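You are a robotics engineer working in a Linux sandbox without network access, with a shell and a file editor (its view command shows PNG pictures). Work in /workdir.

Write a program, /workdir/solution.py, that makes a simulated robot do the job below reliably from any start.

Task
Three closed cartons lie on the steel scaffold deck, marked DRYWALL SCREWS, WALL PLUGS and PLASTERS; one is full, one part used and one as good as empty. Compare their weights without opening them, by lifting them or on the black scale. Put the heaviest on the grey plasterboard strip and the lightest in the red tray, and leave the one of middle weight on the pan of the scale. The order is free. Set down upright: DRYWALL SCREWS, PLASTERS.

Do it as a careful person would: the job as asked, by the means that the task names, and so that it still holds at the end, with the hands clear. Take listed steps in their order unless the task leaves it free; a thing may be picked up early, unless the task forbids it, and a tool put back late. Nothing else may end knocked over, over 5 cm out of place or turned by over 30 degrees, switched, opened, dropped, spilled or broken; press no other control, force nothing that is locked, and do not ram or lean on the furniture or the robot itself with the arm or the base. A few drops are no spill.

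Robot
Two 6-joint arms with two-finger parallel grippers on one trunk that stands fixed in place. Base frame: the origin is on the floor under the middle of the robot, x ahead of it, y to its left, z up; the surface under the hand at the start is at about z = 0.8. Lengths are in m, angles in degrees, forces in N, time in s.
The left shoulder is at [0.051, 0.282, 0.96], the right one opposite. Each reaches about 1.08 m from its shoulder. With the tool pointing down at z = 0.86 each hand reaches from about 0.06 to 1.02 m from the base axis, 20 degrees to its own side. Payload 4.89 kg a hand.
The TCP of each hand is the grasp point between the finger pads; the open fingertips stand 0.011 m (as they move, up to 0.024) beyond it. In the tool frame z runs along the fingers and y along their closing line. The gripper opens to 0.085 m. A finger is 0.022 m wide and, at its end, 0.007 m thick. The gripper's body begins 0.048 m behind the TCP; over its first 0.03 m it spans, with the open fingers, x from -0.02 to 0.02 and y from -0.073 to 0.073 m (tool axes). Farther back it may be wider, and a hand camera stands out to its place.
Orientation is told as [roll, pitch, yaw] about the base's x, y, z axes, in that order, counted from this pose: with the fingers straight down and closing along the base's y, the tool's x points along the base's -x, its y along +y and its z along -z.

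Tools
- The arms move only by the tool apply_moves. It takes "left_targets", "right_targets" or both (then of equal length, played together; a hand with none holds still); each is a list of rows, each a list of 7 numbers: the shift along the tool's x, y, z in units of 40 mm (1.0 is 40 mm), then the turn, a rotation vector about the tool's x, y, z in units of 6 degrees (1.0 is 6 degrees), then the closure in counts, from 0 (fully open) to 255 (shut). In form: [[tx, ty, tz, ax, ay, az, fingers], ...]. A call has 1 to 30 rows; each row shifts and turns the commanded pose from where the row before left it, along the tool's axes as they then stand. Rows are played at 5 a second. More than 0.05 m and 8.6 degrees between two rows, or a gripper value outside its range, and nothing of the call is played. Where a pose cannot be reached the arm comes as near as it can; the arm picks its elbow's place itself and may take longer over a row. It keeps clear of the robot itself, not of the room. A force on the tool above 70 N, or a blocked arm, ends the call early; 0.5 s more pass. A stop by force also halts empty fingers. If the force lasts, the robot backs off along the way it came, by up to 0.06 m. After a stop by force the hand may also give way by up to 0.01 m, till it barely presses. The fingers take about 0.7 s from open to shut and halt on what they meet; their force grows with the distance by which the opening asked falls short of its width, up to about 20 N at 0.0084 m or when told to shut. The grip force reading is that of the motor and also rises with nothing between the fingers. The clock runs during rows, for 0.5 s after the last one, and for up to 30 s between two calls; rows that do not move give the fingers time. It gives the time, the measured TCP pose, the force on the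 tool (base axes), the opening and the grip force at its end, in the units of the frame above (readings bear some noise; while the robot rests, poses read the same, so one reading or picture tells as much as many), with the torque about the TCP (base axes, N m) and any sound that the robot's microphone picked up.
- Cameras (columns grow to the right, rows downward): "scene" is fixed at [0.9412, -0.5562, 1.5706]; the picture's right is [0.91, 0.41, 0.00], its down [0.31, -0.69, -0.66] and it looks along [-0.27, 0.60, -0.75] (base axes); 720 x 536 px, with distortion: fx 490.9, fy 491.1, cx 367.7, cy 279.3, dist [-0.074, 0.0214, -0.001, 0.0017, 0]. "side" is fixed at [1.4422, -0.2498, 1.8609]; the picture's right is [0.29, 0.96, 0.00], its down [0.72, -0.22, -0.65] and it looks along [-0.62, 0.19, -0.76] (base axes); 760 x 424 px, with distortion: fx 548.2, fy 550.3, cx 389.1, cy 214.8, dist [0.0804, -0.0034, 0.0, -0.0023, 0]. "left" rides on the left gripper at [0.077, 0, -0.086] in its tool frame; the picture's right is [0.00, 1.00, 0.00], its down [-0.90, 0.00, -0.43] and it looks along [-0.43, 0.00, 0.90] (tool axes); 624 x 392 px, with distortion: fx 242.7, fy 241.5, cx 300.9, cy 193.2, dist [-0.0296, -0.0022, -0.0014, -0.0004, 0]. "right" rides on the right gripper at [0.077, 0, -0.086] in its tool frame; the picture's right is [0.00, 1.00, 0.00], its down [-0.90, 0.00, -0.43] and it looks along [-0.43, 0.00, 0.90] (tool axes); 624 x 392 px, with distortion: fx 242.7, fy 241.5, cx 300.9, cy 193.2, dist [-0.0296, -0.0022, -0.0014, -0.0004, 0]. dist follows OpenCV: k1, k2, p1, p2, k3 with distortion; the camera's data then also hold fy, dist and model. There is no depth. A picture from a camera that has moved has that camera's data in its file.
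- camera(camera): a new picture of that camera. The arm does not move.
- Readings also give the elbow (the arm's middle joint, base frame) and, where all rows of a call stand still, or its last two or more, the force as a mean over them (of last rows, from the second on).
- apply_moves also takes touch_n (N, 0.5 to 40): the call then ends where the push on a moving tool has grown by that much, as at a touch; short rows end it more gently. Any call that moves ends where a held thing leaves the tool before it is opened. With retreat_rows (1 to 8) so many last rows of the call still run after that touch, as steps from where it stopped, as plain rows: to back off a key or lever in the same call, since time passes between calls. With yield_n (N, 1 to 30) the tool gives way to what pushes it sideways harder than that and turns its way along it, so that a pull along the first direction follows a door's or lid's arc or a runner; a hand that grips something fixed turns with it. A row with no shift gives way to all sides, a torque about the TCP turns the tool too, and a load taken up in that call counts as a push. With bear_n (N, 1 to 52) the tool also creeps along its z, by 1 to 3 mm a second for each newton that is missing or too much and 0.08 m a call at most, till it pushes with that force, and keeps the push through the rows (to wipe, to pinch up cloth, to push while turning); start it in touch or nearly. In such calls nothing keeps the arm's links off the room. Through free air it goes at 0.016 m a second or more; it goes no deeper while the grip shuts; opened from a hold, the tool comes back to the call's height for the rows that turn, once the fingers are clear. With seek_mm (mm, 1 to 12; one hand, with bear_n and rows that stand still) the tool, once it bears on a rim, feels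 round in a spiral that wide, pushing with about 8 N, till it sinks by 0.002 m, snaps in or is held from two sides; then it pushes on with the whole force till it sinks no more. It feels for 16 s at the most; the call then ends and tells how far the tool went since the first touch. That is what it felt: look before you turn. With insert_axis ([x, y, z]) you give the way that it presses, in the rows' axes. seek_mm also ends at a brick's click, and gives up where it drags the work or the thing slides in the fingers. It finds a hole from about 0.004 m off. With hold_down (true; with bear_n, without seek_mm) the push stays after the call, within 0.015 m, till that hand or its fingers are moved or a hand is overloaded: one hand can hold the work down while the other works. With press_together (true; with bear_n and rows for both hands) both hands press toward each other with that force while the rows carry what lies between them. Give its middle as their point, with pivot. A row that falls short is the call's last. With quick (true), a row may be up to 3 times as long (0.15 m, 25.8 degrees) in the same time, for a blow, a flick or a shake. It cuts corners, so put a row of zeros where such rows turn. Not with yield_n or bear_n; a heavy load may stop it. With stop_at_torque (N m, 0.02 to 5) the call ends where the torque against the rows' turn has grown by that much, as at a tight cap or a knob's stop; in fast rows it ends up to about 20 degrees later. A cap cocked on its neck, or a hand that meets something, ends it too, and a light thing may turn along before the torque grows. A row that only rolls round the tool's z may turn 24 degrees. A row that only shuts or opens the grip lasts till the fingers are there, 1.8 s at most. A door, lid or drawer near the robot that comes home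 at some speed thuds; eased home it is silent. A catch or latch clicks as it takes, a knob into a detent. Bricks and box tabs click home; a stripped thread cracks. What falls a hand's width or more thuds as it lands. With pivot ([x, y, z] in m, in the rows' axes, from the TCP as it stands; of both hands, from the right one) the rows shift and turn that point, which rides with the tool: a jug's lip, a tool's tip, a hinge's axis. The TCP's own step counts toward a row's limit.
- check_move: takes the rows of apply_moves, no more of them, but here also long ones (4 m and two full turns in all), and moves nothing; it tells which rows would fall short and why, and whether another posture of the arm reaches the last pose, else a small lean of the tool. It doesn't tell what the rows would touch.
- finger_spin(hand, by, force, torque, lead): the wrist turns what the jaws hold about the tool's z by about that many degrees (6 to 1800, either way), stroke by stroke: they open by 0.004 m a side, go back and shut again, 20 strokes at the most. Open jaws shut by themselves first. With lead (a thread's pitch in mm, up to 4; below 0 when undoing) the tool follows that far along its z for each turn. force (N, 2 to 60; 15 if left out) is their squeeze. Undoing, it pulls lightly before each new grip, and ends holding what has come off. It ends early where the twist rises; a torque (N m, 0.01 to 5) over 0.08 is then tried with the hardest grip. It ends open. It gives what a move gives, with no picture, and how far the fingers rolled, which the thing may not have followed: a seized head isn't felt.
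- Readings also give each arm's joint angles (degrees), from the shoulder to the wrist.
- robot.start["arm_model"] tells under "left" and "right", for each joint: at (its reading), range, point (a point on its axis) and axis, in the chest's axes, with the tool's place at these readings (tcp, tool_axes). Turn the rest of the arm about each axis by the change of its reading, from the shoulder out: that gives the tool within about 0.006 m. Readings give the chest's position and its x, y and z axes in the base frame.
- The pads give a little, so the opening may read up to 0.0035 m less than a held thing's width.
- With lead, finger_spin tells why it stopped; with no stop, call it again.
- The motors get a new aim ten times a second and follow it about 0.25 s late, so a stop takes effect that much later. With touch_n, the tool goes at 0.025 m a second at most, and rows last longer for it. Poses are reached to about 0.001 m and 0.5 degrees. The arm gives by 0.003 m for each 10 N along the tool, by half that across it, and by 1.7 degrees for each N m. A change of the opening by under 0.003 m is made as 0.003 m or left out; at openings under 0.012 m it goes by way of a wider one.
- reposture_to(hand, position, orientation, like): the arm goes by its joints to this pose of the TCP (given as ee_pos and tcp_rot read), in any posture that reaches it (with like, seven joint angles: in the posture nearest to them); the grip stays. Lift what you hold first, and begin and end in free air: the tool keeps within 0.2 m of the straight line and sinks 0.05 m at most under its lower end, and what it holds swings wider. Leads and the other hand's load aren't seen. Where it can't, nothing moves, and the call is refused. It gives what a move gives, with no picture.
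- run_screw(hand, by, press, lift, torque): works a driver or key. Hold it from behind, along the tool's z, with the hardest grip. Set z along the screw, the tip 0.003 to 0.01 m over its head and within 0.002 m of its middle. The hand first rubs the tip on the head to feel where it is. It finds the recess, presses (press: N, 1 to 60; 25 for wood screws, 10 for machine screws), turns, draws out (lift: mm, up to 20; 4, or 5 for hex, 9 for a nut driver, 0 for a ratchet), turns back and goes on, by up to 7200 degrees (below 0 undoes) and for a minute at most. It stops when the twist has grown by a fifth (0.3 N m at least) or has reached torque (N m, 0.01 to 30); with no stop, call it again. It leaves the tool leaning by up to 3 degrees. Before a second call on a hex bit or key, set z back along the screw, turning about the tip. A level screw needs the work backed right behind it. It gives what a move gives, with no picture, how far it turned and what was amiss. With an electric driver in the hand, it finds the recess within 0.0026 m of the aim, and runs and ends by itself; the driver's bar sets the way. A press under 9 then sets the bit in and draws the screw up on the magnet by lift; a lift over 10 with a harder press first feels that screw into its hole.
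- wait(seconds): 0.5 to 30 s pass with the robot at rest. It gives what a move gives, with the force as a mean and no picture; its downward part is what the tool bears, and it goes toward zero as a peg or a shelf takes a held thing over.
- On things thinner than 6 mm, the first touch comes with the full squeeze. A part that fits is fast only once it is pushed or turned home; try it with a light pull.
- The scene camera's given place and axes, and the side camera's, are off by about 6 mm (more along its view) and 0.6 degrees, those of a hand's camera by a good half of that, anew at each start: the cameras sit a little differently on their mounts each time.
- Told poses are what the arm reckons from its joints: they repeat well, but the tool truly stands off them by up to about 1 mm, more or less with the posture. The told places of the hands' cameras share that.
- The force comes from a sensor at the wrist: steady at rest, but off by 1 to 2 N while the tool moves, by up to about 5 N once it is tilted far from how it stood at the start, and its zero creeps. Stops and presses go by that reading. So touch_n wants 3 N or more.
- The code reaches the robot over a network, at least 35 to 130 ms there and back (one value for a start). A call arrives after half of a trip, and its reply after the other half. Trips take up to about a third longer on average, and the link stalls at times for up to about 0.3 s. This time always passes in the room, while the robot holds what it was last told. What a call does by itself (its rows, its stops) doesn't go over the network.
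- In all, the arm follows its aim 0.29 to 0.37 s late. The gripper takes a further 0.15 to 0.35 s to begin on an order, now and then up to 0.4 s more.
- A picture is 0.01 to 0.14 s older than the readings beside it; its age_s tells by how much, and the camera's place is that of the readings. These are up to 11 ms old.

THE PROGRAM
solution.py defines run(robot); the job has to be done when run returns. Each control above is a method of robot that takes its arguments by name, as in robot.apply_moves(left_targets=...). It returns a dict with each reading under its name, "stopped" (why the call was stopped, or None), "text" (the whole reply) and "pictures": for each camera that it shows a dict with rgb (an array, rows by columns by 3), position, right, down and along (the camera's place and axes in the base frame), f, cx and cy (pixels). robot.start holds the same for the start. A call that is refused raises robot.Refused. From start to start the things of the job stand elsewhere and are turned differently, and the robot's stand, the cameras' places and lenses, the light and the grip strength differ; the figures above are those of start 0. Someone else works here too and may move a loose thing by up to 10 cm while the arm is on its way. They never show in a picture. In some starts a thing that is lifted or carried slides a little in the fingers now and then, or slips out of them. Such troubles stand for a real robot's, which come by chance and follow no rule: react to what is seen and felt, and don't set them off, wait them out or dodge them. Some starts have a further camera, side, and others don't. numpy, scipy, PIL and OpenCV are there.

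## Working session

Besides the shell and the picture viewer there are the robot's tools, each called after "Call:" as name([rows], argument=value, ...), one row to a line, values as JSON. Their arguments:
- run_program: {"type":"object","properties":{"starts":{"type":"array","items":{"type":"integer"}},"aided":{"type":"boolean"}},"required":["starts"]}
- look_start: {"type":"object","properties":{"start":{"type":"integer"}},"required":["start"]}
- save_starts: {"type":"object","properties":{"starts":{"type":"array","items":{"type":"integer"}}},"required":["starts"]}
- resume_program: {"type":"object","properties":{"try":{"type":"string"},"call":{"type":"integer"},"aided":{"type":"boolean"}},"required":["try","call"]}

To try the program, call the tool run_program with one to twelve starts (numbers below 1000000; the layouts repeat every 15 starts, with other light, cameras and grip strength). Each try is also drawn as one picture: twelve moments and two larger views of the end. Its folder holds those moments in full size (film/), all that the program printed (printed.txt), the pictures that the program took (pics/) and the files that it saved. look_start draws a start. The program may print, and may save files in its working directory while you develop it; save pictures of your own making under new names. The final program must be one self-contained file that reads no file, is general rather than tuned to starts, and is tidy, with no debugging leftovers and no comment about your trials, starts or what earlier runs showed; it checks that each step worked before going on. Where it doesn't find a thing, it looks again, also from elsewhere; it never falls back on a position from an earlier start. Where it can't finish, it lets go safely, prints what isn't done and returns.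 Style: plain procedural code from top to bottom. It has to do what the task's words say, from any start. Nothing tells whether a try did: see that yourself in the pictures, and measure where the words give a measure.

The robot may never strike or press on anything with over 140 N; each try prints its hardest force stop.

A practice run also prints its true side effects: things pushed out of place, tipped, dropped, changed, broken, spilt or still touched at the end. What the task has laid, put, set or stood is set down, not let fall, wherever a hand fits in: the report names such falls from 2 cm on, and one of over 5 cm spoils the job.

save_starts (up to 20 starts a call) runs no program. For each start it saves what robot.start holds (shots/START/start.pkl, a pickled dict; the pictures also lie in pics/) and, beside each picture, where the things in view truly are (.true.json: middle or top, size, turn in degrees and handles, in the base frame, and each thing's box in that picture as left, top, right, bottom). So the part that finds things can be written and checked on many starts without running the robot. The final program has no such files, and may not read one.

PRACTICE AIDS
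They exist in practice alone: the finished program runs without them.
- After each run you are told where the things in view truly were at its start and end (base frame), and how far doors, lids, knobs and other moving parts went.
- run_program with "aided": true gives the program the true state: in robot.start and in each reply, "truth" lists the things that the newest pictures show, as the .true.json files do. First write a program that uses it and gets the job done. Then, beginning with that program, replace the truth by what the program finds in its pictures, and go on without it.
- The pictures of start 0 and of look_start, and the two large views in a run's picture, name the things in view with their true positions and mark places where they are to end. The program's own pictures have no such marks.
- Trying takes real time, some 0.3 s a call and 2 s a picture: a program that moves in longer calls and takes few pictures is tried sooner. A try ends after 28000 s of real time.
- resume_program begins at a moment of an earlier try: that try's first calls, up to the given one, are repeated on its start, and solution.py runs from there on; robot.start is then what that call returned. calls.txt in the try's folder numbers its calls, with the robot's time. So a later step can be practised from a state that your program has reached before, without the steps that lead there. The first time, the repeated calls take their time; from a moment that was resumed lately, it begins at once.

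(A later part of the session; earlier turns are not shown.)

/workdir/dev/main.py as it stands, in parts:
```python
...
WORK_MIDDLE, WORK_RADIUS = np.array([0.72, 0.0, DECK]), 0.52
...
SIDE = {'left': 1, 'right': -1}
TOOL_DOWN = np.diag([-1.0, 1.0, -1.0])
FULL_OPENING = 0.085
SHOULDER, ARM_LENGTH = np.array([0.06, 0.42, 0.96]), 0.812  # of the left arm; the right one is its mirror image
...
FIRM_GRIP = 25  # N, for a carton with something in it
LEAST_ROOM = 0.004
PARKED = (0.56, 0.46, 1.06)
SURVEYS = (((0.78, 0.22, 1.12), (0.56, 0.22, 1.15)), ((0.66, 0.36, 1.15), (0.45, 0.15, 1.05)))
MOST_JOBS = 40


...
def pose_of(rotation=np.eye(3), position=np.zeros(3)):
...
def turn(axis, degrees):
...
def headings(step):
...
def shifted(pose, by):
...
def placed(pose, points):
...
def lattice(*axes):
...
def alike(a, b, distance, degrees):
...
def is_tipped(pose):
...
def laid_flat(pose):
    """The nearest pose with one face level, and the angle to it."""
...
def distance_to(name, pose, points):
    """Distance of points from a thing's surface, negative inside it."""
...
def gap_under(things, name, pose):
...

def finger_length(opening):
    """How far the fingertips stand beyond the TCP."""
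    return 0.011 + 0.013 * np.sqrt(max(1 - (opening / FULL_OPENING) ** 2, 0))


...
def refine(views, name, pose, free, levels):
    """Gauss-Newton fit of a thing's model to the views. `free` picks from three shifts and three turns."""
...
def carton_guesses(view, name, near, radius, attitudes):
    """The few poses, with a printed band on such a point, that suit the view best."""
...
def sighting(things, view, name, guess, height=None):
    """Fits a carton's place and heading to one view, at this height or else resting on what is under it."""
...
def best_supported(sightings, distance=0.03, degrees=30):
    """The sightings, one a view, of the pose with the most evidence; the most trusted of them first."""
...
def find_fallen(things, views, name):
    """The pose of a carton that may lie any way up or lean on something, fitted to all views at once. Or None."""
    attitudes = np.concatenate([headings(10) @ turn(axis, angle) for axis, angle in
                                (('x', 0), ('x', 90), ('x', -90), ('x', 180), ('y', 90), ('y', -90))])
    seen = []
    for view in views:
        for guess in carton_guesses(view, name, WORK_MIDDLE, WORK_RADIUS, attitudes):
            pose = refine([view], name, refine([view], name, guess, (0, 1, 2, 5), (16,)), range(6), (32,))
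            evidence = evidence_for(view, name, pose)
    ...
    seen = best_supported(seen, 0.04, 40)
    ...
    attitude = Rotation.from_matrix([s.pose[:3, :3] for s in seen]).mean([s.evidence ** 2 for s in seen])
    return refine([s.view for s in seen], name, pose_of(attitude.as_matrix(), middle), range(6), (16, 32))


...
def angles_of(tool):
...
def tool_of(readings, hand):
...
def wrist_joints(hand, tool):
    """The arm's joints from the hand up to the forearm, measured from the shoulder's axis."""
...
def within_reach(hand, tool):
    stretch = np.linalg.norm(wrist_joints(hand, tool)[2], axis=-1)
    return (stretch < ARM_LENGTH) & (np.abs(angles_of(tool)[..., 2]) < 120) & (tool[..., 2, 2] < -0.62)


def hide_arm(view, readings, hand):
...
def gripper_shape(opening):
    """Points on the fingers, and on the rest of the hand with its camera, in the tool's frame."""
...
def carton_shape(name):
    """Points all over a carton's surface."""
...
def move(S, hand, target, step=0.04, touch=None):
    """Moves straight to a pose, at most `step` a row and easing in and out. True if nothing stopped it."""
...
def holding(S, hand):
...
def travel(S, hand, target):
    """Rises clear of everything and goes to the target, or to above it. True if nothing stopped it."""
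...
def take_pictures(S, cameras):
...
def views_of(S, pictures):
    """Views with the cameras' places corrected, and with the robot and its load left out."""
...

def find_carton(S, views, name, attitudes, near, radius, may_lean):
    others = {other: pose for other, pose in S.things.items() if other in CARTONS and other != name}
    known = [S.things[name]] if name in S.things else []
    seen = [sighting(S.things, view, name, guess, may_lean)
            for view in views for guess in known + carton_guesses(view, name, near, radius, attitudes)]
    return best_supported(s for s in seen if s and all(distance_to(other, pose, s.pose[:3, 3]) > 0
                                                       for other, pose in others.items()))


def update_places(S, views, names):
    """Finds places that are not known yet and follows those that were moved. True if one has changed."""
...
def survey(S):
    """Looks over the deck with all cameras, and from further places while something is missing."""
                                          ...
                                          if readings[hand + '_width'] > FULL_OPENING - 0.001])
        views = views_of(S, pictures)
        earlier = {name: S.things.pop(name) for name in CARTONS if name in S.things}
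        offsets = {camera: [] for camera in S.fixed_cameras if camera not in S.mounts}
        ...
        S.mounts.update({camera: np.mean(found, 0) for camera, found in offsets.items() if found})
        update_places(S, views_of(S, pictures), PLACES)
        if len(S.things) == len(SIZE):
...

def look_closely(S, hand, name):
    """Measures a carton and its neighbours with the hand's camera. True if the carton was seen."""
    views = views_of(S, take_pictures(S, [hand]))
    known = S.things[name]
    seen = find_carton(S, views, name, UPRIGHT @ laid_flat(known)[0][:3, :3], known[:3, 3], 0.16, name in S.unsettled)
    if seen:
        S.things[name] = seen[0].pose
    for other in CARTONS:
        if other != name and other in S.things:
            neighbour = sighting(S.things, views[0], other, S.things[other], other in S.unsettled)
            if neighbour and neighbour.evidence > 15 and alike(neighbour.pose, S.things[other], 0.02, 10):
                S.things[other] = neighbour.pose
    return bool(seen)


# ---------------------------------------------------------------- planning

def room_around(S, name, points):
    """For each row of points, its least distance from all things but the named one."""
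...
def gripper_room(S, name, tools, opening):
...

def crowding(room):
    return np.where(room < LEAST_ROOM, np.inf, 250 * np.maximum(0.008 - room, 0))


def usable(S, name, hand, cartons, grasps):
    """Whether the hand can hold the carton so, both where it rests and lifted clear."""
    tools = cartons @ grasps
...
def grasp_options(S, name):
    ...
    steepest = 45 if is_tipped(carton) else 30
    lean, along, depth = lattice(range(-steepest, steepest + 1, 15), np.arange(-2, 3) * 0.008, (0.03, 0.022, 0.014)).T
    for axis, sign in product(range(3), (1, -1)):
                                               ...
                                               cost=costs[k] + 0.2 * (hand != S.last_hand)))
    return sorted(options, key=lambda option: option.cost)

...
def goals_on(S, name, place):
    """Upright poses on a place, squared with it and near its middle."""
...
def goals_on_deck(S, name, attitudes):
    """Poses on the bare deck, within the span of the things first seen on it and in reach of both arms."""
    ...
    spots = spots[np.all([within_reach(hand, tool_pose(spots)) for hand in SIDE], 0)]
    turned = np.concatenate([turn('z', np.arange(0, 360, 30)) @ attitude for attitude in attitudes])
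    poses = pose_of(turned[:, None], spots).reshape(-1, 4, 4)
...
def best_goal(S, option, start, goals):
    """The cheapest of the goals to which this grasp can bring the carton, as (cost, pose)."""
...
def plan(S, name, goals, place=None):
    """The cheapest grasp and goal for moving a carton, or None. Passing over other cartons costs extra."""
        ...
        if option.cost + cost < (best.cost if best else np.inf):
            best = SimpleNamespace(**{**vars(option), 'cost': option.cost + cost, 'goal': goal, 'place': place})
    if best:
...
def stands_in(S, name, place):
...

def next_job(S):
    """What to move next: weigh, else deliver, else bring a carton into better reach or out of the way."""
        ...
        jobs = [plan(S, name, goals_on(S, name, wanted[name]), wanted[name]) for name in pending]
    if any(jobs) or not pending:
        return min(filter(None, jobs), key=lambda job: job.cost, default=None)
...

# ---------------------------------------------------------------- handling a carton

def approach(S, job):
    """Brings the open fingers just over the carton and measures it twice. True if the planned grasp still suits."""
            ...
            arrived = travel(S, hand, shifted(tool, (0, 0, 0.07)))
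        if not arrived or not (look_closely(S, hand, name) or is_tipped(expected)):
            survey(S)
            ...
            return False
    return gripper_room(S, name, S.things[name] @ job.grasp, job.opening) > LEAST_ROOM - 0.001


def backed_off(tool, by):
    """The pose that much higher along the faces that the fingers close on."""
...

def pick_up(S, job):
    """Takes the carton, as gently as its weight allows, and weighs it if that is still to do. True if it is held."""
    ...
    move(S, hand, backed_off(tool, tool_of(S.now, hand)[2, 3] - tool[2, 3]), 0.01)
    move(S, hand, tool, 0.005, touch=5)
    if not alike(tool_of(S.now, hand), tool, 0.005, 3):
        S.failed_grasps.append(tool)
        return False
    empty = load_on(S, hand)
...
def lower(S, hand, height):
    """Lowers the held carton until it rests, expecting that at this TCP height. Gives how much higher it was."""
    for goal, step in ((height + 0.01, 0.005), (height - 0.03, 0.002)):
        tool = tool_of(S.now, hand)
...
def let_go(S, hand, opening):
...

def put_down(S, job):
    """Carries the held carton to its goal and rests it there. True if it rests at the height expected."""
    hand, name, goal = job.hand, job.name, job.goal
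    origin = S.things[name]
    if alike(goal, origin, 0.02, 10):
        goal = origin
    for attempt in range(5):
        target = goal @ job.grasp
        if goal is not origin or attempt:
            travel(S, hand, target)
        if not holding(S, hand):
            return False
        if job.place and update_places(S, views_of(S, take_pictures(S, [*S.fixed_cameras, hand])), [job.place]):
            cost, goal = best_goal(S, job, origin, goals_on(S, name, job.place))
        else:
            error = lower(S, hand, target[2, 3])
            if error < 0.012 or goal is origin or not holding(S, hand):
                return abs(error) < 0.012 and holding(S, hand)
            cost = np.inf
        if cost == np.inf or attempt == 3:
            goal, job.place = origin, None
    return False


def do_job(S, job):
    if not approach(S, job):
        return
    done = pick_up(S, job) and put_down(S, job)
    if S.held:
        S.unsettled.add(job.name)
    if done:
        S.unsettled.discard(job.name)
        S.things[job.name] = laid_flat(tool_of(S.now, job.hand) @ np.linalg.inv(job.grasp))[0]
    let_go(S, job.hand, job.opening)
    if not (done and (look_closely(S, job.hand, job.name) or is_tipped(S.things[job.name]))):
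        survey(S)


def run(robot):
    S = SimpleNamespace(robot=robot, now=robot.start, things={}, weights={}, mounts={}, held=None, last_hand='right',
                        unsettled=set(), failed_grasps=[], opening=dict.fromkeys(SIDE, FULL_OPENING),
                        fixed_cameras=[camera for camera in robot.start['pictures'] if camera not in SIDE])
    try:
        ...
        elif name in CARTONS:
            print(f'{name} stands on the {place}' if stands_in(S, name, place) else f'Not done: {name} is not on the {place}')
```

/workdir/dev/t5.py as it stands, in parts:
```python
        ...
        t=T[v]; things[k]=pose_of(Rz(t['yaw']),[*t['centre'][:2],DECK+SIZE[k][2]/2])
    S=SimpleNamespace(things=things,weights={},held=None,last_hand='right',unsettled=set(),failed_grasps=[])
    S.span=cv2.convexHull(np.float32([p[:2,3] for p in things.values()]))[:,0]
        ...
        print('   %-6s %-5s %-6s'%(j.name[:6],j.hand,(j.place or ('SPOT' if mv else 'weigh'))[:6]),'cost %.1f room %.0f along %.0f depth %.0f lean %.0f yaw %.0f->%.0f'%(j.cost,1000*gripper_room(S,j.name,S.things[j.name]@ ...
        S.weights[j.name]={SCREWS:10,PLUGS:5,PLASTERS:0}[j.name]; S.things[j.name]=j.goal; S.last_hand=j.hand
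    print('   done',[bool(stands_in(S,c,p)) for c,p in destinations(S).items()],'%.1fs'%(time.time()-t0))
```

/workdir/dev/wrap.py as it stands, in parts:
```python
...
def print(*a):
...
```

```bash
cd /workdir/dev; python3 - <<'E'
s=open('main.py').read()
def rep(a,b,n=1):
    global s
    assert s.count(a)==n,(s.count(a),a)
    s=s.replace(a,b)
def between(a,b,new):
    global s
    i=s.index(a); j=s.index(b,i); s=s[:i]+new+s[j:]

rep('''    return refine([s.view for s in seen], name, pose_of(attitude.as_matrix(), middle), range(6), (16, 32))
''','''    pose = refine([s.view for s in seen], name, pose_of(attitude.as_matrix(), middle), range(6), (16, 32))
    flat, lean = laid_flat(pose)
    gap = gap_under(things, name, flat)
    return pose if lean > 6 or abs(gap) > 0.012 else shifted(flat, (0, 0, -gap))
''')
rep('''def finger_length(opening):''','''def stands_upright(things, name):
    return things[name][2, 2] > 0.999 and abs(gap_under(things, name, things[name])) < 0.005


def finger_length(opening):''')

rep('''    stretch = np.linalg.norm(wrist_joints(hand, tool)[2], axis=-1)
    return (stretch < ARM_LENGTH) & (np.abs(angles_of(tool)[..., 2]) < 120) & (tool[..., 2, 2] < -0.62)
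''','''    stretch = np.linalg.norm(wrist_joints(hand, tool)[2], axis=-1)
    yaw = np.degrees(np.arctan2(-tool[..., 1, 0], -tool[..., 0, 0]))
    return (stretch < ARM_LENGTH) & (np.abs(yaw) < 120) & (tool[..., 2, 2] < -0.62)
''')

between("def find_carton(S","def update_places",'''def find_upright(S, views, name, near, radius):
    """The sightings of an upright carton near a point, the most trusted first."""
    others = {other: pose for other, pose in S.things.items() if other in CARTONS and other != name}
    known = [S.things[name]] if name in S.things else []
    seen = [sighting(S.things, view, name, guess)
            for view in views for guess in known + carton_guesses(view, name, near, radius, headings(10))]
    return best_supported(s for s in seen if s and all(distance_to(other, pose, s.pose[:3, 3]) > 0
                                                       for other, pose in others.items()))


def update_cartons(S, views):
    """Finds all cartons anew. The first time, they also show how far the fixed cameras are off their told places."""
    doubtful = S.unsettled | {name for name in CARTONS if name in S.things and not stands_upright(S.things, name)}
    earlier = {name: S.things.pop(name) for name in CARTONS if name in S.things}
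    offsets = {}
    for name in sorted(CARTONS, key=lambda name: name in doubtful):
        seen = [] if name in doubtful else find_upright(S, views, name, WORK_MIDDLE, WORK_RADIUS, earlier.get(name))
        pose = seen[0].pose if len(seen) >= 2 else find_fallen(S.things, views, name)
        if pose is not None:
            S.things[name] = pose
        for other in seen[1:]:
            offsets.setdefault(other.view.camera, []).append(pose[:3, 3] - other.pose[:3, 3])
    S.mounts.update({camera: np.mean(found, 0) for camera, found in offsets.items() if camera not in S.mounts})


''')
rep('''def find_upright(S, views, name, near, radius):''','''def find_upright(S, views, name, near, radius, known):''')
rep('''    known = [S.things[name]] if name in S.things else []
    seen = [sighting(S.things, view, name, guess)
            for view in views for guess in known + carton_guesses(view, name, near, radius, headings(10))]
''','''    seen = [sighting(S.things, view, name, guess) for view in views
            for guess in [known, *carton_guesses(view, name, near, radius, headings(10))] if guess is not None]
''')
between("        views = views_of(S, pictures)\n        earlier =","        update_places(S, views_of(S, pictures), PLACES)","        update_cartons(S, views_of(S, pictures))\n")

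between("def look_closely","# ---------------------------------------------------------------- planning",'''def look_closely(S, hand, name):
    """Measures a carton and its neighbours with the hand's camera. False if an upright carton is not there."""
    view = views_of(S, take_pictures(S, [hand]))[0]
    for other in CARTONS:
        known = S.things.get(other)
        if other == name and stands_upright(S.things, name):
            seen = find_upright(S, [view], name, known[:3, 3], 0.16, known)
            if not seen:
                return False
            S.things[name] = seen[0].pose
        elif known is not None:
            seen = sighting(S.things, view, other, known, known[2, 3])
            if seen and seen.evidence > 15 and alike(seen.pose, known, 0.02, 10):
                S.things[other] = seen.pose
    return True


''')

between("def crowding","def usable",'''def crowding(room):
    """The cost of leaving the gripper only this much room."""
    return np.where(room < -0.002, np.inf, 250 * np.maximum(0.008 - room, 0) + AWKWARD_COST * (room < LEAST_ROOM))


''')
between("    lean, along, depth = lattice(","    return sorted(options",'''    lean, along, overlap = lattice(range(-steepest, steepest + 1, 15), np.arange(-2, 3) * 0.008, OVERLAPS).T
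    for axis, sign in product(range(3), (1, -1)):
        width = size[axis]
        if axis == top or width > FULL_OPENING - 0.004:
            continue
        closing = sign * np.eye(3)[axis]
        ahead = np.cross(closing, up)
        opening = min(width + 0.014, FULL_OPENING)
        grasps = pose_of(np.column_stack([ahead, closing, up]) @ turn('y', lean) @ TOOL_DOWN,
                         np.outer(along, ahead) + np.outer(size[top] / 2 - overlap + finger_length(width), up))
        tools = carton @ grasps
        rooms = gripper_room(S, name, tools, opening)
        costs = (np.abs(lean) / 15 + 50 * np.abs(along) + 50 * (OVERLAPS[0] - overlap) + crowding(rooms)
                 + AWKWARD_COST * (opening - width < 0.008) + np.abs(angles_of(tools)[:, 2]) / 400)
        for failed in S.failed_grasps:
            offsets = tools[:, :3, 3] - failed[:3, 3]
            costs += 2 * alike(tools, failed, 0.006, 10)
            costs += 3 * (np.linalg.norm(offsets[:, :2], axis=1) < 0.04) * (offsets[:, 2] < -0.003)
        costs[distance_to(name, np.eye(4), placed(grasps, gripper_shape(opening)[1])).min(1) < 0.008] = np.inf
        for hand in SIDE:
            for k in np.flatnonzero(np.isfinite(costs) & usable(S, name, hand, carton, grasps)):
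                options.append(SimpleNamespace(name=name, hand=hand, grasp=grasps[k], width=width, opening=opening,
                                               room=rooms[k], cost=costs[k] + 0.2 * (hand != S.last_hand)))
''')
rep("np.concatenate([turn('z', np.arange(0, 360, 30)) @ attitude","np.concatenate([headings(30) @ attitude")
rep("'goal': goal, 'place': place})","'goal': goal, 'place': place,\n                                      'is_detour': False})")

between("    if any(jobs) or not pending:","# ---------------------------------------------------------------- handling",'''    if all(job.cost > DETOUR_COST for job in jobs if job):
        for name in known:
            shape = placed(S.things[name], carton_shape(name))
            if any(distance_to(other, S.things[other], shape).min() < 0.05 for other in pending):
                jobs += detours(S, name, 3 * (name not in pending))
    return min(filter(None, jobs), key=lambda job: job.cost, default=None)


''')
rep('''def next_job(S):''','''def detours(S, name, extra_cost):
    """Moves to a free spot on the deck. A tipped carton is turned upright there, or on end as a first step."""
    pose, jobs = S.things[name], []
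    stages = [[np.eye(3)]]
    if is_tipped(pose):
        stages += [[turn('y', 90), turn('y', -90)], [laid_flat(pose)[0][:3, :3]]]
    for stage, attitudes in enumerate(stages if S.detours[name] < MOST_DETOURS else []):
        job = plan(S, name, goals_on_deck(S, name, attitudes))
        if job:
            job.cost += DETOUR_COST * (1 + S.detours[name]) + 7 * stage + extra_cost
            job.is_detour = True
            jobs.append(job)
    return jobs


def next_job(S):''')

rep('''        if not arrived or not (look_closely(S, hand, name) or is_tipped(expected)):''','''        if not (arrived and look_closely(S, hand, name)):''')
rep('''job.opening) > LEAST_ROOM - 0.001''','''job.opening) > min(job.room, LEAST_ROOM) - 0.0015''')
i=s.index("def backed_off"); j=s.index("def pick_up"); bo=s[i:j]; s=s[:i]+s[j:]
rep("def approach(S, job):",bo+"def approach(S, job):")
rep('''    move(S, hand, tool, 0.005, touch=5)
    if not alike(tool_of(S.now, hand), tool, 0.005, 3):
        S.failed_grasps.append(tool)
''','''    move(S, hand, tool, 0.003, touch=5)
    if not alike(tool_of(S.now, hand), tool, 0.005, 3):
        S.failed_grasps += [tool, tool_of(S.now, hand)]
''')
rep("((height + 0.01, 0.005), (height - 0.03, 0.002))","((height + 0.015, 0.005), (height - 0.03, 0.002))")
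between("def put_down","def run(robot)",'''def put_down(S, job):
    """Carries the held carton to its goal and rests it there, or else where it was. True if it rests as expected."""
    hand, name = job.hand, job.name
    origin = S.things[name]
    carry = bool(job.place) or job.is_detour
    if not carry:
        job.goal = origin
    for attempt in range(5):
        target = job.goal @ job.grasp
        if carry:
            travel(S, hand, target)
        if not holding(S, hand):
            return False
        if job.place and update_places(S, views_of(S, take_pictures(S, [*S.fixed_cameras, hand])), [job.place]):
            cost, job.goal = best_goal(S, job, origin, goals_on(S, name, job.place))
        else:
            error = lower(S, hand, target[2, 3])
            if error < 0.02 or job.goal is origin or not holding(S, hand):
                return -0.01 < error < 0.02 and holding(S, hand)
            cost = np.inf
        if cost == np.inf or attempt == 3:
            job.goal, job.place = origin, None
    return False


def do_job(S, job):
    if not approach(S, job):
        return
    done = pick_up(S, job) and put_down(S, job)
    if done:
        S.things[job.name] = job.goal
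        S.unsettled.discard(job.name)
        S.detours[job.name] += job.is_detour
    elif S.held:
        S.unsettled.add(job.name)
    let_go(S, job.hand, job.opening)
    if not (done and stands_upright(S.things, job.name) and look_closely(S, job.hand, job.name)):
        survey(S)


''')
rep("""                        unsettled=set(), failed_grasps=[], opening=dict.fromkeys(SIDE, FULL_OPENING),
""","""                        unsettled=set(), failed_grasps=[], detours=dict.fromkeys(CARTONS, 0),
                        opening=dict.fromkeys(SIDE, FULL_OPENING),
""")
rep("""MOST_JOBS = 40
""","""DETOUR_COST, AWKWARD_COST = 10, 25  # against about 1 for leaning the gripper by 15 degrees
MOST_JOBS, MOST_DETOURS = 40, 6
""")
rep("""LEAST_ROOM = 0.004
""","""OVERLAPS = (0.047, 0.039, 0.031, 0.023, 0.015)  # how far the fingertips may reach down a carton's sides
LEAST_ROOM = 0.004  # between the gripper and other things
""")
rep("""            print(f'{name} stands on the {place}' if stands_in(S, name, place) else f'Not done: {name} is not on the {place}')""",
"""            print(f"{'Done' if stands_in(S, name, place) else 'Not done'}: {name} to the {place}")""")
open('main.py','w').write(s)
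t=open('t5.py').read()
t=t.replace("failed_grasps=[])","failed_grasps=[],detours=dict.fromkeys(CARTONS,0))").replace("S.last_hand=j.hand","S.last_hand=j.hand; S.detours[j.name]+=j.is_detour")
open('t5.py','w').write(t)
E
python3 -W error t5.py
```

```text
layout 0
   DRYWAL right plaste cost 1.4 room 32 along 0 depth 30 lean -15 yaw 2->58 [0. 0.]
   PLASTE right red tr cost 0.5 room 16 along 0 depth 25 lean 0 yaw -8->-0 [0. 0.]
   WALL P left  scale  cost 1.3 room 15 along -8 depth 30 lean 0 yaw -90->-90 [0. 0.]
   done [True, True, True] 0.3s
layout 1
   PLASTE right weigh  cost 0.9 room 11 along 8 depth 17 lean 0 yaw 35->35 
   WALL P right weigh  cost 1.2 room 8 along 0 depth 6 lean 0 yaw -3->-3 
   DRYWAL right plaste cost 1.4 room 18 along 0 depth 30 lean -15 yaw 0->58 [0. 0.]
   WALL P left  scale  cost 0.7 room 15 along 0 depth 30 lean 0 yaw -3->0 [0. 0.]
   PLASTE right red tr cost 0.9 room 16 along 0 depth 25 lean 0 yaw 35->0 [0. 0.]
   done [True, True, True] 0.3s
layout 2
   PLASTE right weigh  cost 1.2 room 10 along 0 depth 1 lean 0 yaw 15->15 
   DRYWAL right plaste cost 0.8 room 35 along 0 depth 30 lean 0 yaw -51->58 [0. 0.]
   WALL P left  scale  cost 0.9 room 15 along 0 depth 30 lean 0 yaw 89->90 [0. 0.]
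   PLASTE right red tr cost 0.8 room 16 along 0 depth 25 lean 0 yaw 15->0 [0. 0.]
   done [True, True, True] 0.3s
layout 3
   PLASTE right weigh  cost 1.2 room 9 along 0 depth 1 lean 0 yaw -20->-20 
   DRYWAL right plaste cost 0.4 room 35 along 0 depth 30 lean 0 yaw 35->58 [0. 0.]
   PLASTE right red tr cost 2.5 room 16 along 0 depth 25 lean 0 yaw -20->-0 [0. 0.]
   WALL P left  scale  cost 0.7 room 15 along 0 depth 30 lean 0 yaw 1->0 [0. 0.]
   done [True, True, True] 0.3s
layout 4
   DRYWAL right plaste cost 0.6 room 35 along 0 depth 30 lean 0 yaw 39->58 [0. 0.]
   WALL P left  scale  cost 0.9 room 15 along 0 depth 30 lean 0 yaw 79->90 [0. 0.]
   PLASTE right red tr cost 5.3 room 13 along 8 depth 25 lean -30 yaw 31->-0 [0. 0.]
   done [True, True, True] 0.3s
layout 5
   DRYWAL right plaste cost 0.4 room 35 along 0 depth 30 lean 0 yaw 58->58 [0. 0.]
   PLASTE right red tr cost 2.5 room 16 along 0 depth 25 lean 0 yaw 5->-0 [0. 0.]
   WALL P left  scale  cost 0.8 room 15 along 0 depth 30 lean 0 yaw -17->-0 [0. 0.]
   done [True, True, True] 0.3s
layout 6
   DRYWAL right weigh  cost 2.4 room 13 along -8 depth 30 lean 0 yaw -2->-2 
   PLASTE right red tr cost 2.6 room 16 along 0 depth 25 lean 0 yaw -88->-90 [0. 0.]
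   DRYWAL right plaste cost 0.4 room 35 along 0 depth 30 lean 0 yaw -2->58 [0. 0.]
   WALL P left  scale  cost 0.8 room 15 along 0 depth 30 lean 0 yaw 19->0 [0. 0.]
   done [True, True, True] 0.3s
layout 7
   PLASTE right weigh  cost 1.2 room 9 along 0 depth 1 lean 0 yaw -17->-17 
   DRYWAL right plaste cost 1.6 room 29 along 0 depth 30 lean -15 yaw -40->58 [0. 0.]
   PLASTE right red tr cost 0.5 room 16 along 0 depth 25 lean 0 yaw -17->0 [0. 0.]
   WALL P left  scale  cost 0.7 room 15 along 0 depth 30 lean 0 yaw -1->0 [0. 0.]
   done [True, True, True] 0.3s
layout 8
   PLASTE right weigh  cost 1.2 room 11 along 16 depth 17 lean 0 yaw 9->9 
   DRYWAL right plaste cost 0.8 room 35 along 0 depth 30 lean 0 yaw -56->58 [0. 0.]
   PLASTE right red tr cost 0.5 room 16 along 0 depth 25 lean 0 yaw 9->0 [0. 0.]
   WALL P left  scale  cost 0.7 room 15 along 0 depth 30 lean 0 yaw 5->-0 [0. 0.]
   done [True, True, True] 0.3s
layout 9
   DRYWAL left  plaste cost 0.4 room 35 along 0 depth 30 lean 0 yaw 16->58 [-0.  0.]
   WALL P left  scale  cost 0.7 room 14 along 0 depth 30 lean 0 yaw 80->90 [0. 0.]
   PLASTE left  SPOT   cost 10.2 room 16 along 0 depth 25 lean 0 yaw -31->-30 [0.746 0.13 ]
   PLASTE right red tr cost 2.8 room 16 along 0 depth 25 lean 0 yaw -30->0 [0. 0.]
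   done [True, True, True] 0.6s
layout 10
   DRYWAL right weigh  cost 2.4 room 9 along 8 depth 30 lean 0 yaw -5->-5 
   PLASTE right red tr cost 0.6 room 16 along 0 depth 25 lean 0 yaw 76->90 [0. 0.]
   WALL P right scale  cost 2.7 room 15 along 0 depth 30 lean 0 yaw -83->-90 [0. 0.]
   DRYWAL right plaste cost 0.5 room 35 along 0 depth 30 lean 0 yaw -5->58 [0. 0.]
   done [True, True, True] 0.3s
layout 11
   DRYWAL right plaste cost 0.4 room 21 along 0 depth 30 lean 0 yaw -6->58 [-0.  0.]
   PLASTE right red tr cost 0.6 room 16 along 0 depth 25 lean 0 yaw -78->-90 [0. 0.]
   WALL P left  scale  cost 0.9 room 15 along 0 depth 30 lean 0 yaw 43->0 [0. 0.]
   done [True, True, True] 0.3s
layout 12
   DRYWAL right plaste cost 0.6 room 35 along 0 depth 30 lean 0 yaw 33->58 [0. 0.]
   WALL P left  scale  cost 0.9 room 15 along 0 depth 30 lean 0 yaw 89->90 [0. 0.]
   PLASTE right red tr cost 5.3 room 21 along 0 depth 17 lean 30 yaw -83->-91 [0. 0.]
   done [True, True, True] 0.4s
layout 13
   PLASTE right weigh  cost 4.4 room 7 along 16 depth 1 lean 0 yaw 0->0 
   DRYWAL right plaste cost 1.4 room 32 along 0 depth 30 lean -15 yaw 40->58 [0. 0.]
   PLASTE right red tr cost 0.5 room 16 along 0 depth 25 lean 0 yaw 0->0 [0. 0.]
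   WALL P left  scale  cost 0.9 room 15 along 0 depth 30 lean 0 yaw -63->-90 [0. 0.]
   done [True, True, True] 0.3s
layout 14
   PLASTE right weigh  cost 0.6 room 8 along 0 depth 17 lean 0 yaw 71->71 
   PLASTE right red tr cost 1.0 room 8 along 0 depth 17 lean 0 yaw 71->90 [0. 0.]
   DRYWAL right plaste cost 1.5 room 32 along 0 depth 30 lean -15 yaw 4->58 [0. 0.]
   WALL P left  scale  cost 0.8 room 15 along 0 depth 30 lean 0 yaw -29->0 [0. 0.]
   done [True, True, True] 0.3sException ignored in: <_io.FileIO name='/workdir/shots/0/pics/000_side.true.json' mode='rb' closefd=True>
Traceback (most recent call last):
  File "/workdir/dev/common.py", line 7, in truth
    for t in json.load(open(f))['things']:
ResourceWarning: unclosed file <_io.TextIOWrapper name='/workdir/shots/0/pics/000_side.true.json' mode='r' encoding='UTF-8'>
Exception ignored in: <_io.FileIO name='/workdir/shots/0/pics/000_scene.true.json' mode='rb' closefd=True>
Traceback (most recent call last):
  File "/workdir/dev/common.py", line 7, in truth
    for t in json.load(open(f))['things']:
ResourceWarning: unclosed file <_io.TextIOWrapper name='/workdir/shots/0/pics/000_scene.true.json' mode='r' encoding='UTF-8'>
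Exception ignored in: <_io.FileIO name='/workdir/shots/0/pics/000_right.true.json' mode='rb' closefd=True>
Traceback (most recent call last):
  File "/workdir/dev/common.py", line 7, in truth
    for t in json.load(open(f))['things']:
ResourceWarning: unclosed file <_io.TextIOWrapper name='/workdir/shots/0/pics/000_right.true.json' mode='r' encoding='UTF-8'>
Exception ignored in: <_io.FileIO name='/workdir/shots/0/pics/000_left.true.json' mode='rb' closefd=True>
Traceback (most recent call last):
  File "/workdir/dev/common.py", line 7, in truth
    for t in json.load(open(f))['things']:
ResourceWarning: unclosed file <_io.TextIOWrapper name='/workdir/shots/0/pics/000_left.true.json' mode='r' encoding='UTF-8'>
Exception ignored in: <_io.FileIO name='/workdir/shots/1/pics/000_side.true.json' mode='rb' closefd=True>
Traceback (most recent call last):
  File "/workdir/dev/common.py", line 7, in truth
    for t in json.load(open(f))['things']:
ResourceWarning: unclosed file <_io.TextIOWrapper name='/workdir/shots/1/pics/000_side.true.json' mode='r' encoding='UTF-8'>
Exception ignored in: <_io.FileIO name='/workdir/shots/1/pics/000_scene.true.json' mode='rb' closefd=True>
Traceback (most recent call last):
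  File "/workdir/dev/common.py", line 7, in truth
    for t in json.load(open(f))['things']:
ResourceWarning: unclosed file <_io.TextIOWrapper name='/workdir/shots/1/pics/000_scene.true.json' mode='r' encoding='UTF-8'>
Exception ignored in: <_io.FileIO name='/workdir/shots/1/pics/000_right.true.json' mode='rb' closefd=True>
Traceback (most recent call last):
  File "/workdir/dev/common.py", line 7, in truth
    for t in json.load(open(f))['things']:
ResourceWarning: unclosed file <_io.TextIOWrapper name='/workdir/shots/1/pics/000_right.true.json' mode='r' encoding='UTF-8'>
Exception ignored in: <_io.FileIO name='/workdir/shots/1/pics/000_left.true.json' mode='rb' closefd=True>
Traceback (most recent call last):
  File "/workdir/dev/common.py", line 7, in truth
    for t in json.load(open(f))['things']:
ResourceWarning: unclosed file <_io.TextIOWrapper name='/workdir/shots/1/pics/000_left.true.json' mode='r' encoding='UTF-8'>
Exception ignored in: <_io.FileIO name='/workdir/shots/2/pics/000_side.true.json' mode='rb' closefd=True>
Traceback (most recent call last):
  File "/workdir/dev/common.py", line 7, in truth
    for t in json.load(open(f))['things']:
ResourceWarning: unclosed file <_io.TextIOWrapper name='/workdir/shots/2/pics/000_side.true.json' mode='r' encoding='UTF-8'>
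Exception ignored in: <_io.FileIO name='/workdir/shots/2/pics/000_scene.true.json' mode='rb' closefd=True>
Traceback (most recent call last):
  File "/workdir/dev/common.py", line 7, in truth
    for t in json.load(open(f))['things']:
ResourceWarning: unclosed file <_io.TextIOWrapper name='/workdir/shots/2/pics/000_scene.true.json' mode='r' encoding='UTF-8'>
Exception ignored in: <_io.FileIO name='/workdir/shots/2/pics/000_right.true.json' mode='rb' closefd=True>
Traceback (most recent call last):
  File "/workdir/dev/common.py", line 7, in truth
    for t in json.load(open(f))['things']:
ResourceWarning: unclosed file <_io.TextIOWrapper name='/workdir/shots/2/pics/000_right.true.json' mode='r' encoding='UTF-8'>
Exception ignored in: <_io.FileIO name='/workdir/shots/2/pics/000_left.true.json' mode='rb' closefd=True>
Traceback (most recent call last):
  File "/workdir/dev/common.py", line 7, in truth
    for t in json.load(open(f))['things']:
ResourceWarning: unclosed file <_io.TextIOWrapper name='/workdir/shots/2/pics/000_left.true.json' mode='r' encoding='UTF-8'>
Exception ignored in: <_io.FileIO name='/workdir/shots/3/pics/000_side.true.json' mode='rb' closefd=True>
Traceback (most recent call last):
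  File "/workdir/dev/common.py", line 7, in truth
    for t in json.load(open(f))['things']:
ResourceWarning: unclosed file <_io.TextIOWrapper name='/workdir/shots/3/pics/000_side.true.json' mode='r' encoding='UTF-8'>
Exception ignored in: <_io.FileIO name='/workdir/shots/3/pics/000_scene.true.json' mode='rb' closefd=True>
Traceback (most recent call last):
  File "/workdir/dev/common.py", line 7, in truth
    for t in json.load(open(f))['things']:
ResourceWarning: unclosed file <_io.TextIOWrapper name='/workdir/shots/3/pics/000_scene.true.json' mode='r' encoding='UTF-8'>
Exception ignored in: <_io.FileIO name='/workdir/shots/3/pics/000_right.true.json' mode='rb' closefd=True>
Traceback (most recent call last):
  File "/workdir/dev/common.py", line 7, in truth
    for t in json.load(open(f))['things']:
ResourceWarning: unclosed file <_io.TextIOWrapper name='/workdir/shots/3/pics/000_right.true.json' mode='r' encoding='UTF-8'>
Exception ignored in: <_io.FileIO name='/workdir/shots/3/pics/000_left.true.json' mode='rb' closefd=True>
Traceback (most recent call last):
  File "/workdir/dev/common.py", line 7, in truth
    for t in json.load(open(f))['things']:
ResourceWarning: unclosed file <_io.TextIOWrapper name='/workdir/shots/3/pics/000_left.true.json' mode='r' encoding='UTF-8'>
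Exception ignored in: <_io.FileIO name='/workdir/shots/4/pics/000_side.true.json' mode='rb' closefd=True>
Traceback (most recent call last):
  File "/workdir/dev/common.py", line 7, in truth
    for t in json.load(open(f))['things']:
ResourceWarning: unclosed file <_io.TextIOWrapper name='/workdir/shots/4/pics/000_side.true.json' mode='r' encoding='UTF-8'>
Exception ignored in: <_io.FileIO name='/workdir/shots/4/pics/000_scene.true.json' mode='rb' closefd=True>
Traceback (most recent call last):
  File "/workdir/dev/common.py", line 7, in truth
    for t in json.load(open(f))['things']:
ResourceWarning: unclosed file <_io.TextIOWrapper name='/workdir/shots/4/pics/000_scene.true.json' mode='r' encoding='UTF-8'>
Exception ignored in: <_io.FileIO name='/workdir/shots/4/pics/000_right.true.json' mode='rb' closefd=True>
Traceback (most recent call last):
  File "/workdir/dev/common.py", line 7, in truth
    for t in json.load(open(f))['things']:
ResourceWarning: unclosed file <_io.TextIOWrapper name='/workdir/shots/4/pics/000_right.true.json' mode='r' encoding='UTF-8'>
Exception ignored in: <_io.FileIO name='/workdir/shots/4/pics/000_left.true.json' mode='rb' closefd=True>
Traceback (most recent call last):
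  File "/workdir/dev/common.py", line 7, in truth
    for t in json.load(open(f))['things']:
ResourceWarning: unclosed file <_io.TextIOWrapper name='/workdir/shots/4/pics/000_left.true.json' mode='r' encoding='UTF-8'>
Exception ignored in: <_io.FileIO name='/workdir/shots/5/pics/000_side.true.json' mode='rb' closefd=True>
Traceback (most recent call last):
  File "/workdir/dev/common.py", line 7, in truth
    for t in json.load(open(f))['things']:
ResourceWarning: unclosed file <_io.TextIOWrapper name='/workdir/shots/5/pics/000_side.true.json' mode='r' encoding='UTF-8'>
Exception ignored in: <_io.FileIO name='/workdir/shots/5/pics/000_scene.true.json' mode='rb' closefd=True>
Traceback (most recent call last):
  File "/workdir/dev/common.py", line 7, in truth
    for t in json.load(open(f))['things']:
ResourceWarning: unclosed file <_io.TextIOWrapper name='/workdir/shots/5/pics/000_scene.true.json' mode='r' encoding='UTF-8'>
Exception ignored in: <_io.FileIO name='/workdir/shots/5/pics/000_right.true.json' mode='rb' closefd=True>
Traceback (most recent call last):
  File "/workdir/dev/common.py", line 7, in truth
    for t in json.load(open(f))['things']:
ResourceWarning: unclosed file <_io.TextIOWrapper name='/workdir/shots/5/pics/000_right.true.json' mode='r' encoding='UTF-8'>
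Exception ignored in: <_io.FileIO name='/workdir/shots/5/pics/000_left.true.json' mode='rb' closefd=True>
Traceback (most recent call last):
  File "/workdir/dev/common.py", line 7, in truth
    for t in json.load(open(f))['things']:
ResourceWarning: unclosed file <_io.TextIOWrapper name='/workdir/shots/5/pics/000_left.true.json' mode='r' encoding='UTF-8'>
Exception ignored in: <_io.FileIO name='/workdir/shots/6/pics/000_side.true.json' mode='rb' closefd=True>
Traceback (most recent call last):
  File "/workdir/dev/common.py", line 7, in truth
    for t in json.load(open(f))['things']:
ResourceWarning: unclosed file <_io.TextIOWrapper name='/workdir/shots/6/pics/000_side.true.json' mode='r' encoding='UTF-8'>
Exception ignored in: <_io.FileIO name='/workdir/shots/6/pics/000_scene.true.json' mode='rb' closefd=True>
Traceback (most recent call last):
  File "/workdir/dev/common.py", line 7, in truth
    for t in json.load(open(f))['things']:
ResourceWarning: unclosed file <_io.TextIOWrapper name='/workdir/shots/6/pics/000_scene.true.json' mode='r' encoding='UTF-8'>
Exception ignored in: <_io.FileIO name='/workdir/shots/6/pics/000_right.true.json' mode='rb' closefd=True>
Traceback (most recent call last):
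  File "/workdir/dev/common.py", line 7, in truth
    for t in json.load(open(f))['things']:
ResourceWarning: unclosed file <_io.TextIOWrapper name='/workdir/shots/6/pics/000_right.true.json' mode='r' encoding='UTF-8'>
Exception ignored in: <_io.FileIO name='/workdir/shots/6/pics/000_left.true.json' mode='rb' closefd=True>
Traceback (most recent call last):
  File "/workdir/dev/common.py", line 7, in truth
    for t in json.load(open(f))['things']:
ResourceWarning: unclosed file <_io.TextIOWrapper name='/workdir/shots/6/pics/000_left.true.json' mode='r' encoding='UTF-8'>
Exception ignored in: <_io.FileIO name='/workdir/shots/7/pics/000_side.true.json' mode='rb' closefd=True>
Traceback (most recent call last):
  File "/workdir/dev/common.py", line 7, in truth
    for t in json.load(open(f))['things']:
ResourceWarning: unclosed file <_io.TextIOWrapper name='/workdir/shots/7/pics/000_side.true.json' mode='r' encoding='UTF-8'>
Exception ignored in: <_io.FileIO name='/workdir/shots/7/pics/000_scene.true.json' mode='rb' closefd=True>
Traceback (most recent call last):
  File "/workdir/dev/common.py", line 7, in truth
    for t in json.load(open(f))['things']:
ResourceWarning: unclosed file <_io.TextIOWrapper name='/workdir/shots/7/pics/000_scene.true.json' mode='r' encoding='UTF-8'>
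Exception ignored in: <_io.FileIO name='/workdir/shots/7/pics/000_right.true.json' mode='rb' closefd=True>
Traceback (most recent call last):
  File "/workdir/dev/common.py", line 7, in truth
    for t in json.load(open(f))['things']:
ResourceWarning: unclosed file <_io.TextIOWrapper name='/workdir/shots/7/pics/000_right.true.json' mode='r' encoding='UTF-8'>
Exception ignored in: <_io.FileIO name='/workdir/shots/7/pics/000_left.true.json' mode='rb' closefd=True>
Traceback (most recent call last):
  File "/workdir/dev/common.py", line 7, in truth
    for t in json.load(open(f))['things']:
ResourceWarning: unclosed file <_io.TextIOWrapper name='/workdir/shots/7/pics/000_left.true.json' mode='r' encoding='UTF-8'>
Exception ignored in: <_io.FileIO name='/workdir/shots/8/pics/000_side.true.json' mode='rb' closefd=True>
Traceback (most recent call last):
  File "/workdir/dev/common.py", line 7, in truth
    for t in json.load(open(f))['things']:
ResourceWarning: unclosed file <_io.TextIOWrapper name='/workdir/shots/8/pics/000_side.true.json' mode='r' encoding='UTF-8'>
Exception ignored in: <_io.FileIO name='/workdir/shots/8/pics/000_scene.true.json' mode='rb' closefd=True>
Traceback (most recent call last):
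  File "/workdir/dev/common.py", line 7, in truth
    for t in json.load(open(f))['things']:
ResourceWarning: unclosed file <_io.TextIOWrapper name='/workdir/shots/8/pics/000_scene.true.json' mode='r' encoding='UTF-8'>
Exception ignored in: <_io.FileIO name='/workdir/shots/8/pics/000_right.true.json' mode='rb' closefd=True>
Traceback (most recent call last):
  File "/workdir/dev/common.py", line 7, in truth
    for t in json.load(open(f))['things']:
ResourceWarning: unclosed file <_io.TextIOWrapper name='/workdir/shots/8/pics/000_right.true.json' mode='r' encoding='UTF-8'>
Exception ignored in: <_io.FileIO name='/workdir/shots/8/pics/000_left.true.json' mode='rb' closefd=True>
Traceback (most recent call last):
  File "/workdir/dev/common.py", line 7, in truth
    for t in json.load(open(f))['things']:
ResourceWarning: unclosed file <_io.TextIOWrapper name='/workdir/shots/8/pics/000_left.true.json' mode='r' encoding='UTF-8'>
Exception ignored in: <_io.FileIO name='/workdir/shots/9/pics/000_side.true.json' mode='rb' closefd=True>
Traceback (most recent call last):
  File "/workdir/dev/common.py", line 7, in truth
    for t in json.load(open(f))['things']:
ResourceWarning: unclosed file <_io.TextIOWrapper name='/workdir/shots/9/pics/000_side.true.json' mode='r' encoding='UTF-8'>
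Exception ignored in: <_io.FileIO name='/workdir/shots/9/pics/000_scene.true.json' mode='rb' closefd=True>
Traceback (most recent call last):
  File "/workdir/dev/common.py", line 7, in truth
    for t in json.load(open(f))['things']:
ResourceWarning: unclosed file <_io.TextIOWrapper name='/workdir/shots/9/pics/000_scene.true.json' mode='r' encoding='UTF-8'>
Exception ignored in: <_io.FileIO name='/workdir/shots/9/pics/000_right.true.json' mode='rb' closefd=True>
Traceback (most recent call last):
  File "/workdir/dev/common.py", line 7, in truth
    for t in json.load(open(f))['things']:
ResourceWarning: unclosed file <_io.TextIOWrapper name='/workdir/shots/9/pics/000_right.true.json' mode='r' encoding='UTF-8'>
Exception ignored in: <_io.FileIO name='/workdir/shots/9/pics/000_left.true.json' mode='rb' closefd=True>
Traceback (most recent call last):
  File "/workdir/dev/common.py", line 7, in truth
    for t in json.load(open(f))['things']:
ResourceWarning: unclosed file <_io.TextIOWrapper name='/workdir/shots/9/pics/000_left.true.json' mode='r' encoding='UTF-8'>
Exception ignored in: <_io.FileIO name='/workdir/shots/10/pics/000_side.true.json' mode='rb' closefd=True>
Traceback (most recent call last):
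  File "/workdir/dev/common.py", line 7, in truth
    for t in json.load(open(f))['things']:
ResourceWarning: unclosed file <_io.TextIOWrapper name='/workdir/shots/10/pics/000_side.true.json' mode='r' encoding='UTF-8'>
Exception ignored in: <_io.FileIO name='/workdir/shots/10/pics/000_scene.true.json' mode='rb' closefd=True>
Traceback (most recent call last):
  File "/workdir/dev/common.py", line 7, in truth
    for t in json.load(open(f))['things']:
ResourceWarning: unclosed file <_io.TextIOWrapper name='/workdir/shots/10/pics/000_scene.true.json' mode='r' encoding='UTF-8'>
Exception ignored in: <_io.FileIO name='/workdir/shots/10/pics/000_right.true.json' mode='rb' closefd=True>
Traceback (most recent call last):
  File "/workdir/dev/common.py", line 7, in truth
    for t in json.load(open(f))['things']:
ResourceWarning: unclosed file <_io.TextIOWrapper name='/workdir/shots/10/pics/000_right.true.json' mode='r' encoding='UTF-8'>
Exception ignored in: <_io.FileIO name='/workdir/shots/10/pics/000_left.true.json' mode='rb' closefd=True>
Traceback (most recent call last):
  File "/workdir/dev/common.py", line 7, in truth
    for t in json.load(open(f))['things']:
ResourceWarning: unclosed file <_io.TextIOWrapper name='/workdir/shots/10/pics/000_left.true.json' mode='r' encoding='UTF-8'>
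Exception ignored in: <_io.FileIO name='/workdir/shots/11/pics/000_side.true.json' mode='rb' closefd=True>
Traceback (most recent call last):
  File "/workdir/dev/common.py", line 7, in truth
    for t in json.load(open(f))['things']:
ResourceWarning: unclosed file <_io.TextIOWrapper name='/workdir/shots/11/pics/000_side.true.json' mode='r' encoding='UTF-8'>
Exception ignored in: <_io.FileIO name='/workdir/shots/11/pics/000_scene.true.json' mode='rb' closefd=True>
Traceback (most recent call last):
  File "/workdir/dev/common.py", line 7, in truth
    for t in json.load(open(f))['things']:
ResourceWarning: unclosed file <_io.TextIOWrapper name='/workdir/shots/11/pics/000_scene.true.json' mode='r' encoding='UTF-8'>
Exception ignored in: <_io.FileIO name='/workdir/shots/11/pics/000_right.true.json' mode='rb' closefd=True>
Traceback (most recent call last):
  File "/workdir/dev/common.py", line 7, in truth
    for t in json.load(open(f))['things']:
ResourceWarning: unclosed file <_io.TextIOWrapper name='/workdir/shots/11/pics/000_right.true.json' mode='r' encoding='UTF-8'>
Exception ignored in: <_io.FileIO name='/workdir/shots/11/pics/000_left.true.json' mode='rb' closefd=True>
Traceback (most recent call last):
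  File "/workdir/dev/common.py", line 7, in truth
    for t in json.load(open(f))['things']:
ResourceWarning: unclosed file <_io.TextIOWrapper name='/workdir/shots/11/pics/000_left.true.json' mode='r' encoding='UTF-8'>
Exception ignored in: <_io.FileIO name='/workdir/shots/12/pics/000_side.true.json' mode='rb' closefd=True>
Traceback (most recent call last):
  File "/workdir/dev/common.py", line 7, in truth
    for t in json.load(open(f))['things']:
ResourceWarning: unclosed file <_io.TextIOWrapper name='/workdir/shots/12/pics/000_side.true.json' mode='r' encoding='UTF-8'>
Exception ignored in: <_io.FileIO name='/workdir/shots/12/pics/000_scene.true.json' mode='rb' closefd=True>
Traceback (most recent call last):
  File "/workdir/dev/common.py", line 7, in truth
    for t in json.load(open(f))['things']:
ResourceWarning: unclosed file <_io.TextIOWrapper name='/workdir/shots/12/pics/000_scene.true.json' mode='r' encoding='UTF-8'>
Exception ignored in: <_io.FileIO name='/workdir/shots/12/pics/000_right.true.json' mode='rb' closefd=True>
Traceback (most recent call last):
  File "/workdir/dev/common.py", line 7, in truth
    for t in json.load(open(f))['things']:
ResourceWarning: unclosed file <_io.TextIOWrapper name='/workdir/shots/12/pics/000_right.true.json' mode='r' encoding='UTF-8'>
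Exception ignored in: <_io.FileIO name='/workdir/shots/12/pics/000_left.true.json' mode='rb' closefd=True>
Traceback (most recent call last):
  File "/workdir/dev/common.py", line 7, in truth
    for t in json.load(open(f))['things']:
ResourceWarning: unclosed file <_io.TextIOWrapper name='/workdir/shots/12/pics/000_left.true.json' mode='r' encoding='UTF-8'>
Exception ignored in: <_io.FileIO name='/workdir/shots/13/pics/000_side.true.json' mode='rb' closefd=True>
Traceback (most recent call last):
  File "/workdir/dev/common.py", line 7, in truth
    for t in json.load(open(f))['things']:
ResourceWarning: unclosed file <_io.TextIOWrapper name='/workdir/shots/13/pics/000_side.true.json' mode='r' encoding='UTF-8'>
Exception ignored in: <_io.FileIO name='/workdir/shots/13/pics/000_scene.true.json' mode='rb' closefd=True>
Traceback (most recent call last):
  File "/workdir/dev/common.py", line 7, in truth
    for t in json.load(open(f))['things']:
ResourceWarning: unclosed file <_io.TextIOWrapper name='/workdir/shots/13/pics/000_scene.true.json' mode='r' encoding='UTF-8'>
Exception ignored in: <_io.FileIO name='/workdir/shots/13/pics/000_right.true.json' mode='rb' closefd=True>
Traceback (most recent call last):
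  File "/workdir/dev/common.py", line 7, in truth
    for t in json.load(open(f))['things']:
ResourceWarning: unclosed file <_io.TextIOWrapper name='/workdir/shots/13/pics/000_right.true.json' mode='r' encoding='UTF-8'>
Exception ignored in: <_io.FileIO name='/workdir/shots/13/pics/000_left.true.json' mode='rb' closefd=True>
Traceback (most recent call last):
  File "/workdir/dev/common.py", line 7, in truth
    for t in json.load(open(f))['things']:
ResourceWarning: unclosed file <_io.TextIOWrapper name='/workdir/shots/13/pics/000_left.true.json' mode='r' encoding='UTF-8'>
Exception ignored in: <_io.FileIO name='/workdir/shots/14/pics/000_side.true.json' mode='rb' closefd=True>
Traceback (most recent call last):
  File "/workdir/dev/common.py", line 7, in truth
    for t in json.load(open(f))['things']:
ResourceWarning: unclosed file <_io.TextIOWrapper name='/workdir/shots/14/pics/000_side.true.json' mode='r' encoding='UTF-8'>
Exception ignored in: <_io.FileIO name='/workdir/shots/14/pics/000_scene.true.json' mode='rb' closefd=True>
Traceback (most recent call last):
  File "/workdir/dev/common.py", line 7, in truth
    for t in json.load(open(f))['things']:
ResourceWarning: unclosed file <_io.TextIOWrapper name='/workdir/shots/14/pics/000_scene.true.json' mode='r' encoding='UTF-8'>
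Exception ignored in: <_io.FileIO name='/workdir/shots/14/pics/000_right.true.json' mode='rb' closefd=True>
Traceback (most recent call last):
  File "/workdir/dev/common.py", line 7, in truth
    for t in json.load(open(f))['things']:
ResourceWarning: unclosed file <_io.TextIOWrapper name='/workdir/shots/14/pics/000_right.true.json' mode='r' encoding='UTF-8'>
Exception ignored in: <_io.FileIO name='/workdir/shots/14/pics/000_left.true.json' mode='rb' closefd=True>
Traceback (most recent call last):
  File "/workdir/dev/common.py", line 7, in truth
    for t in json.load(open(f))['things']:
ResourceWarning: unclosed file <_io.TextIOWrapper name='/workdir/shots/14/pics/000_left.true.json' mode='r' encoding='UTF-8'>
```

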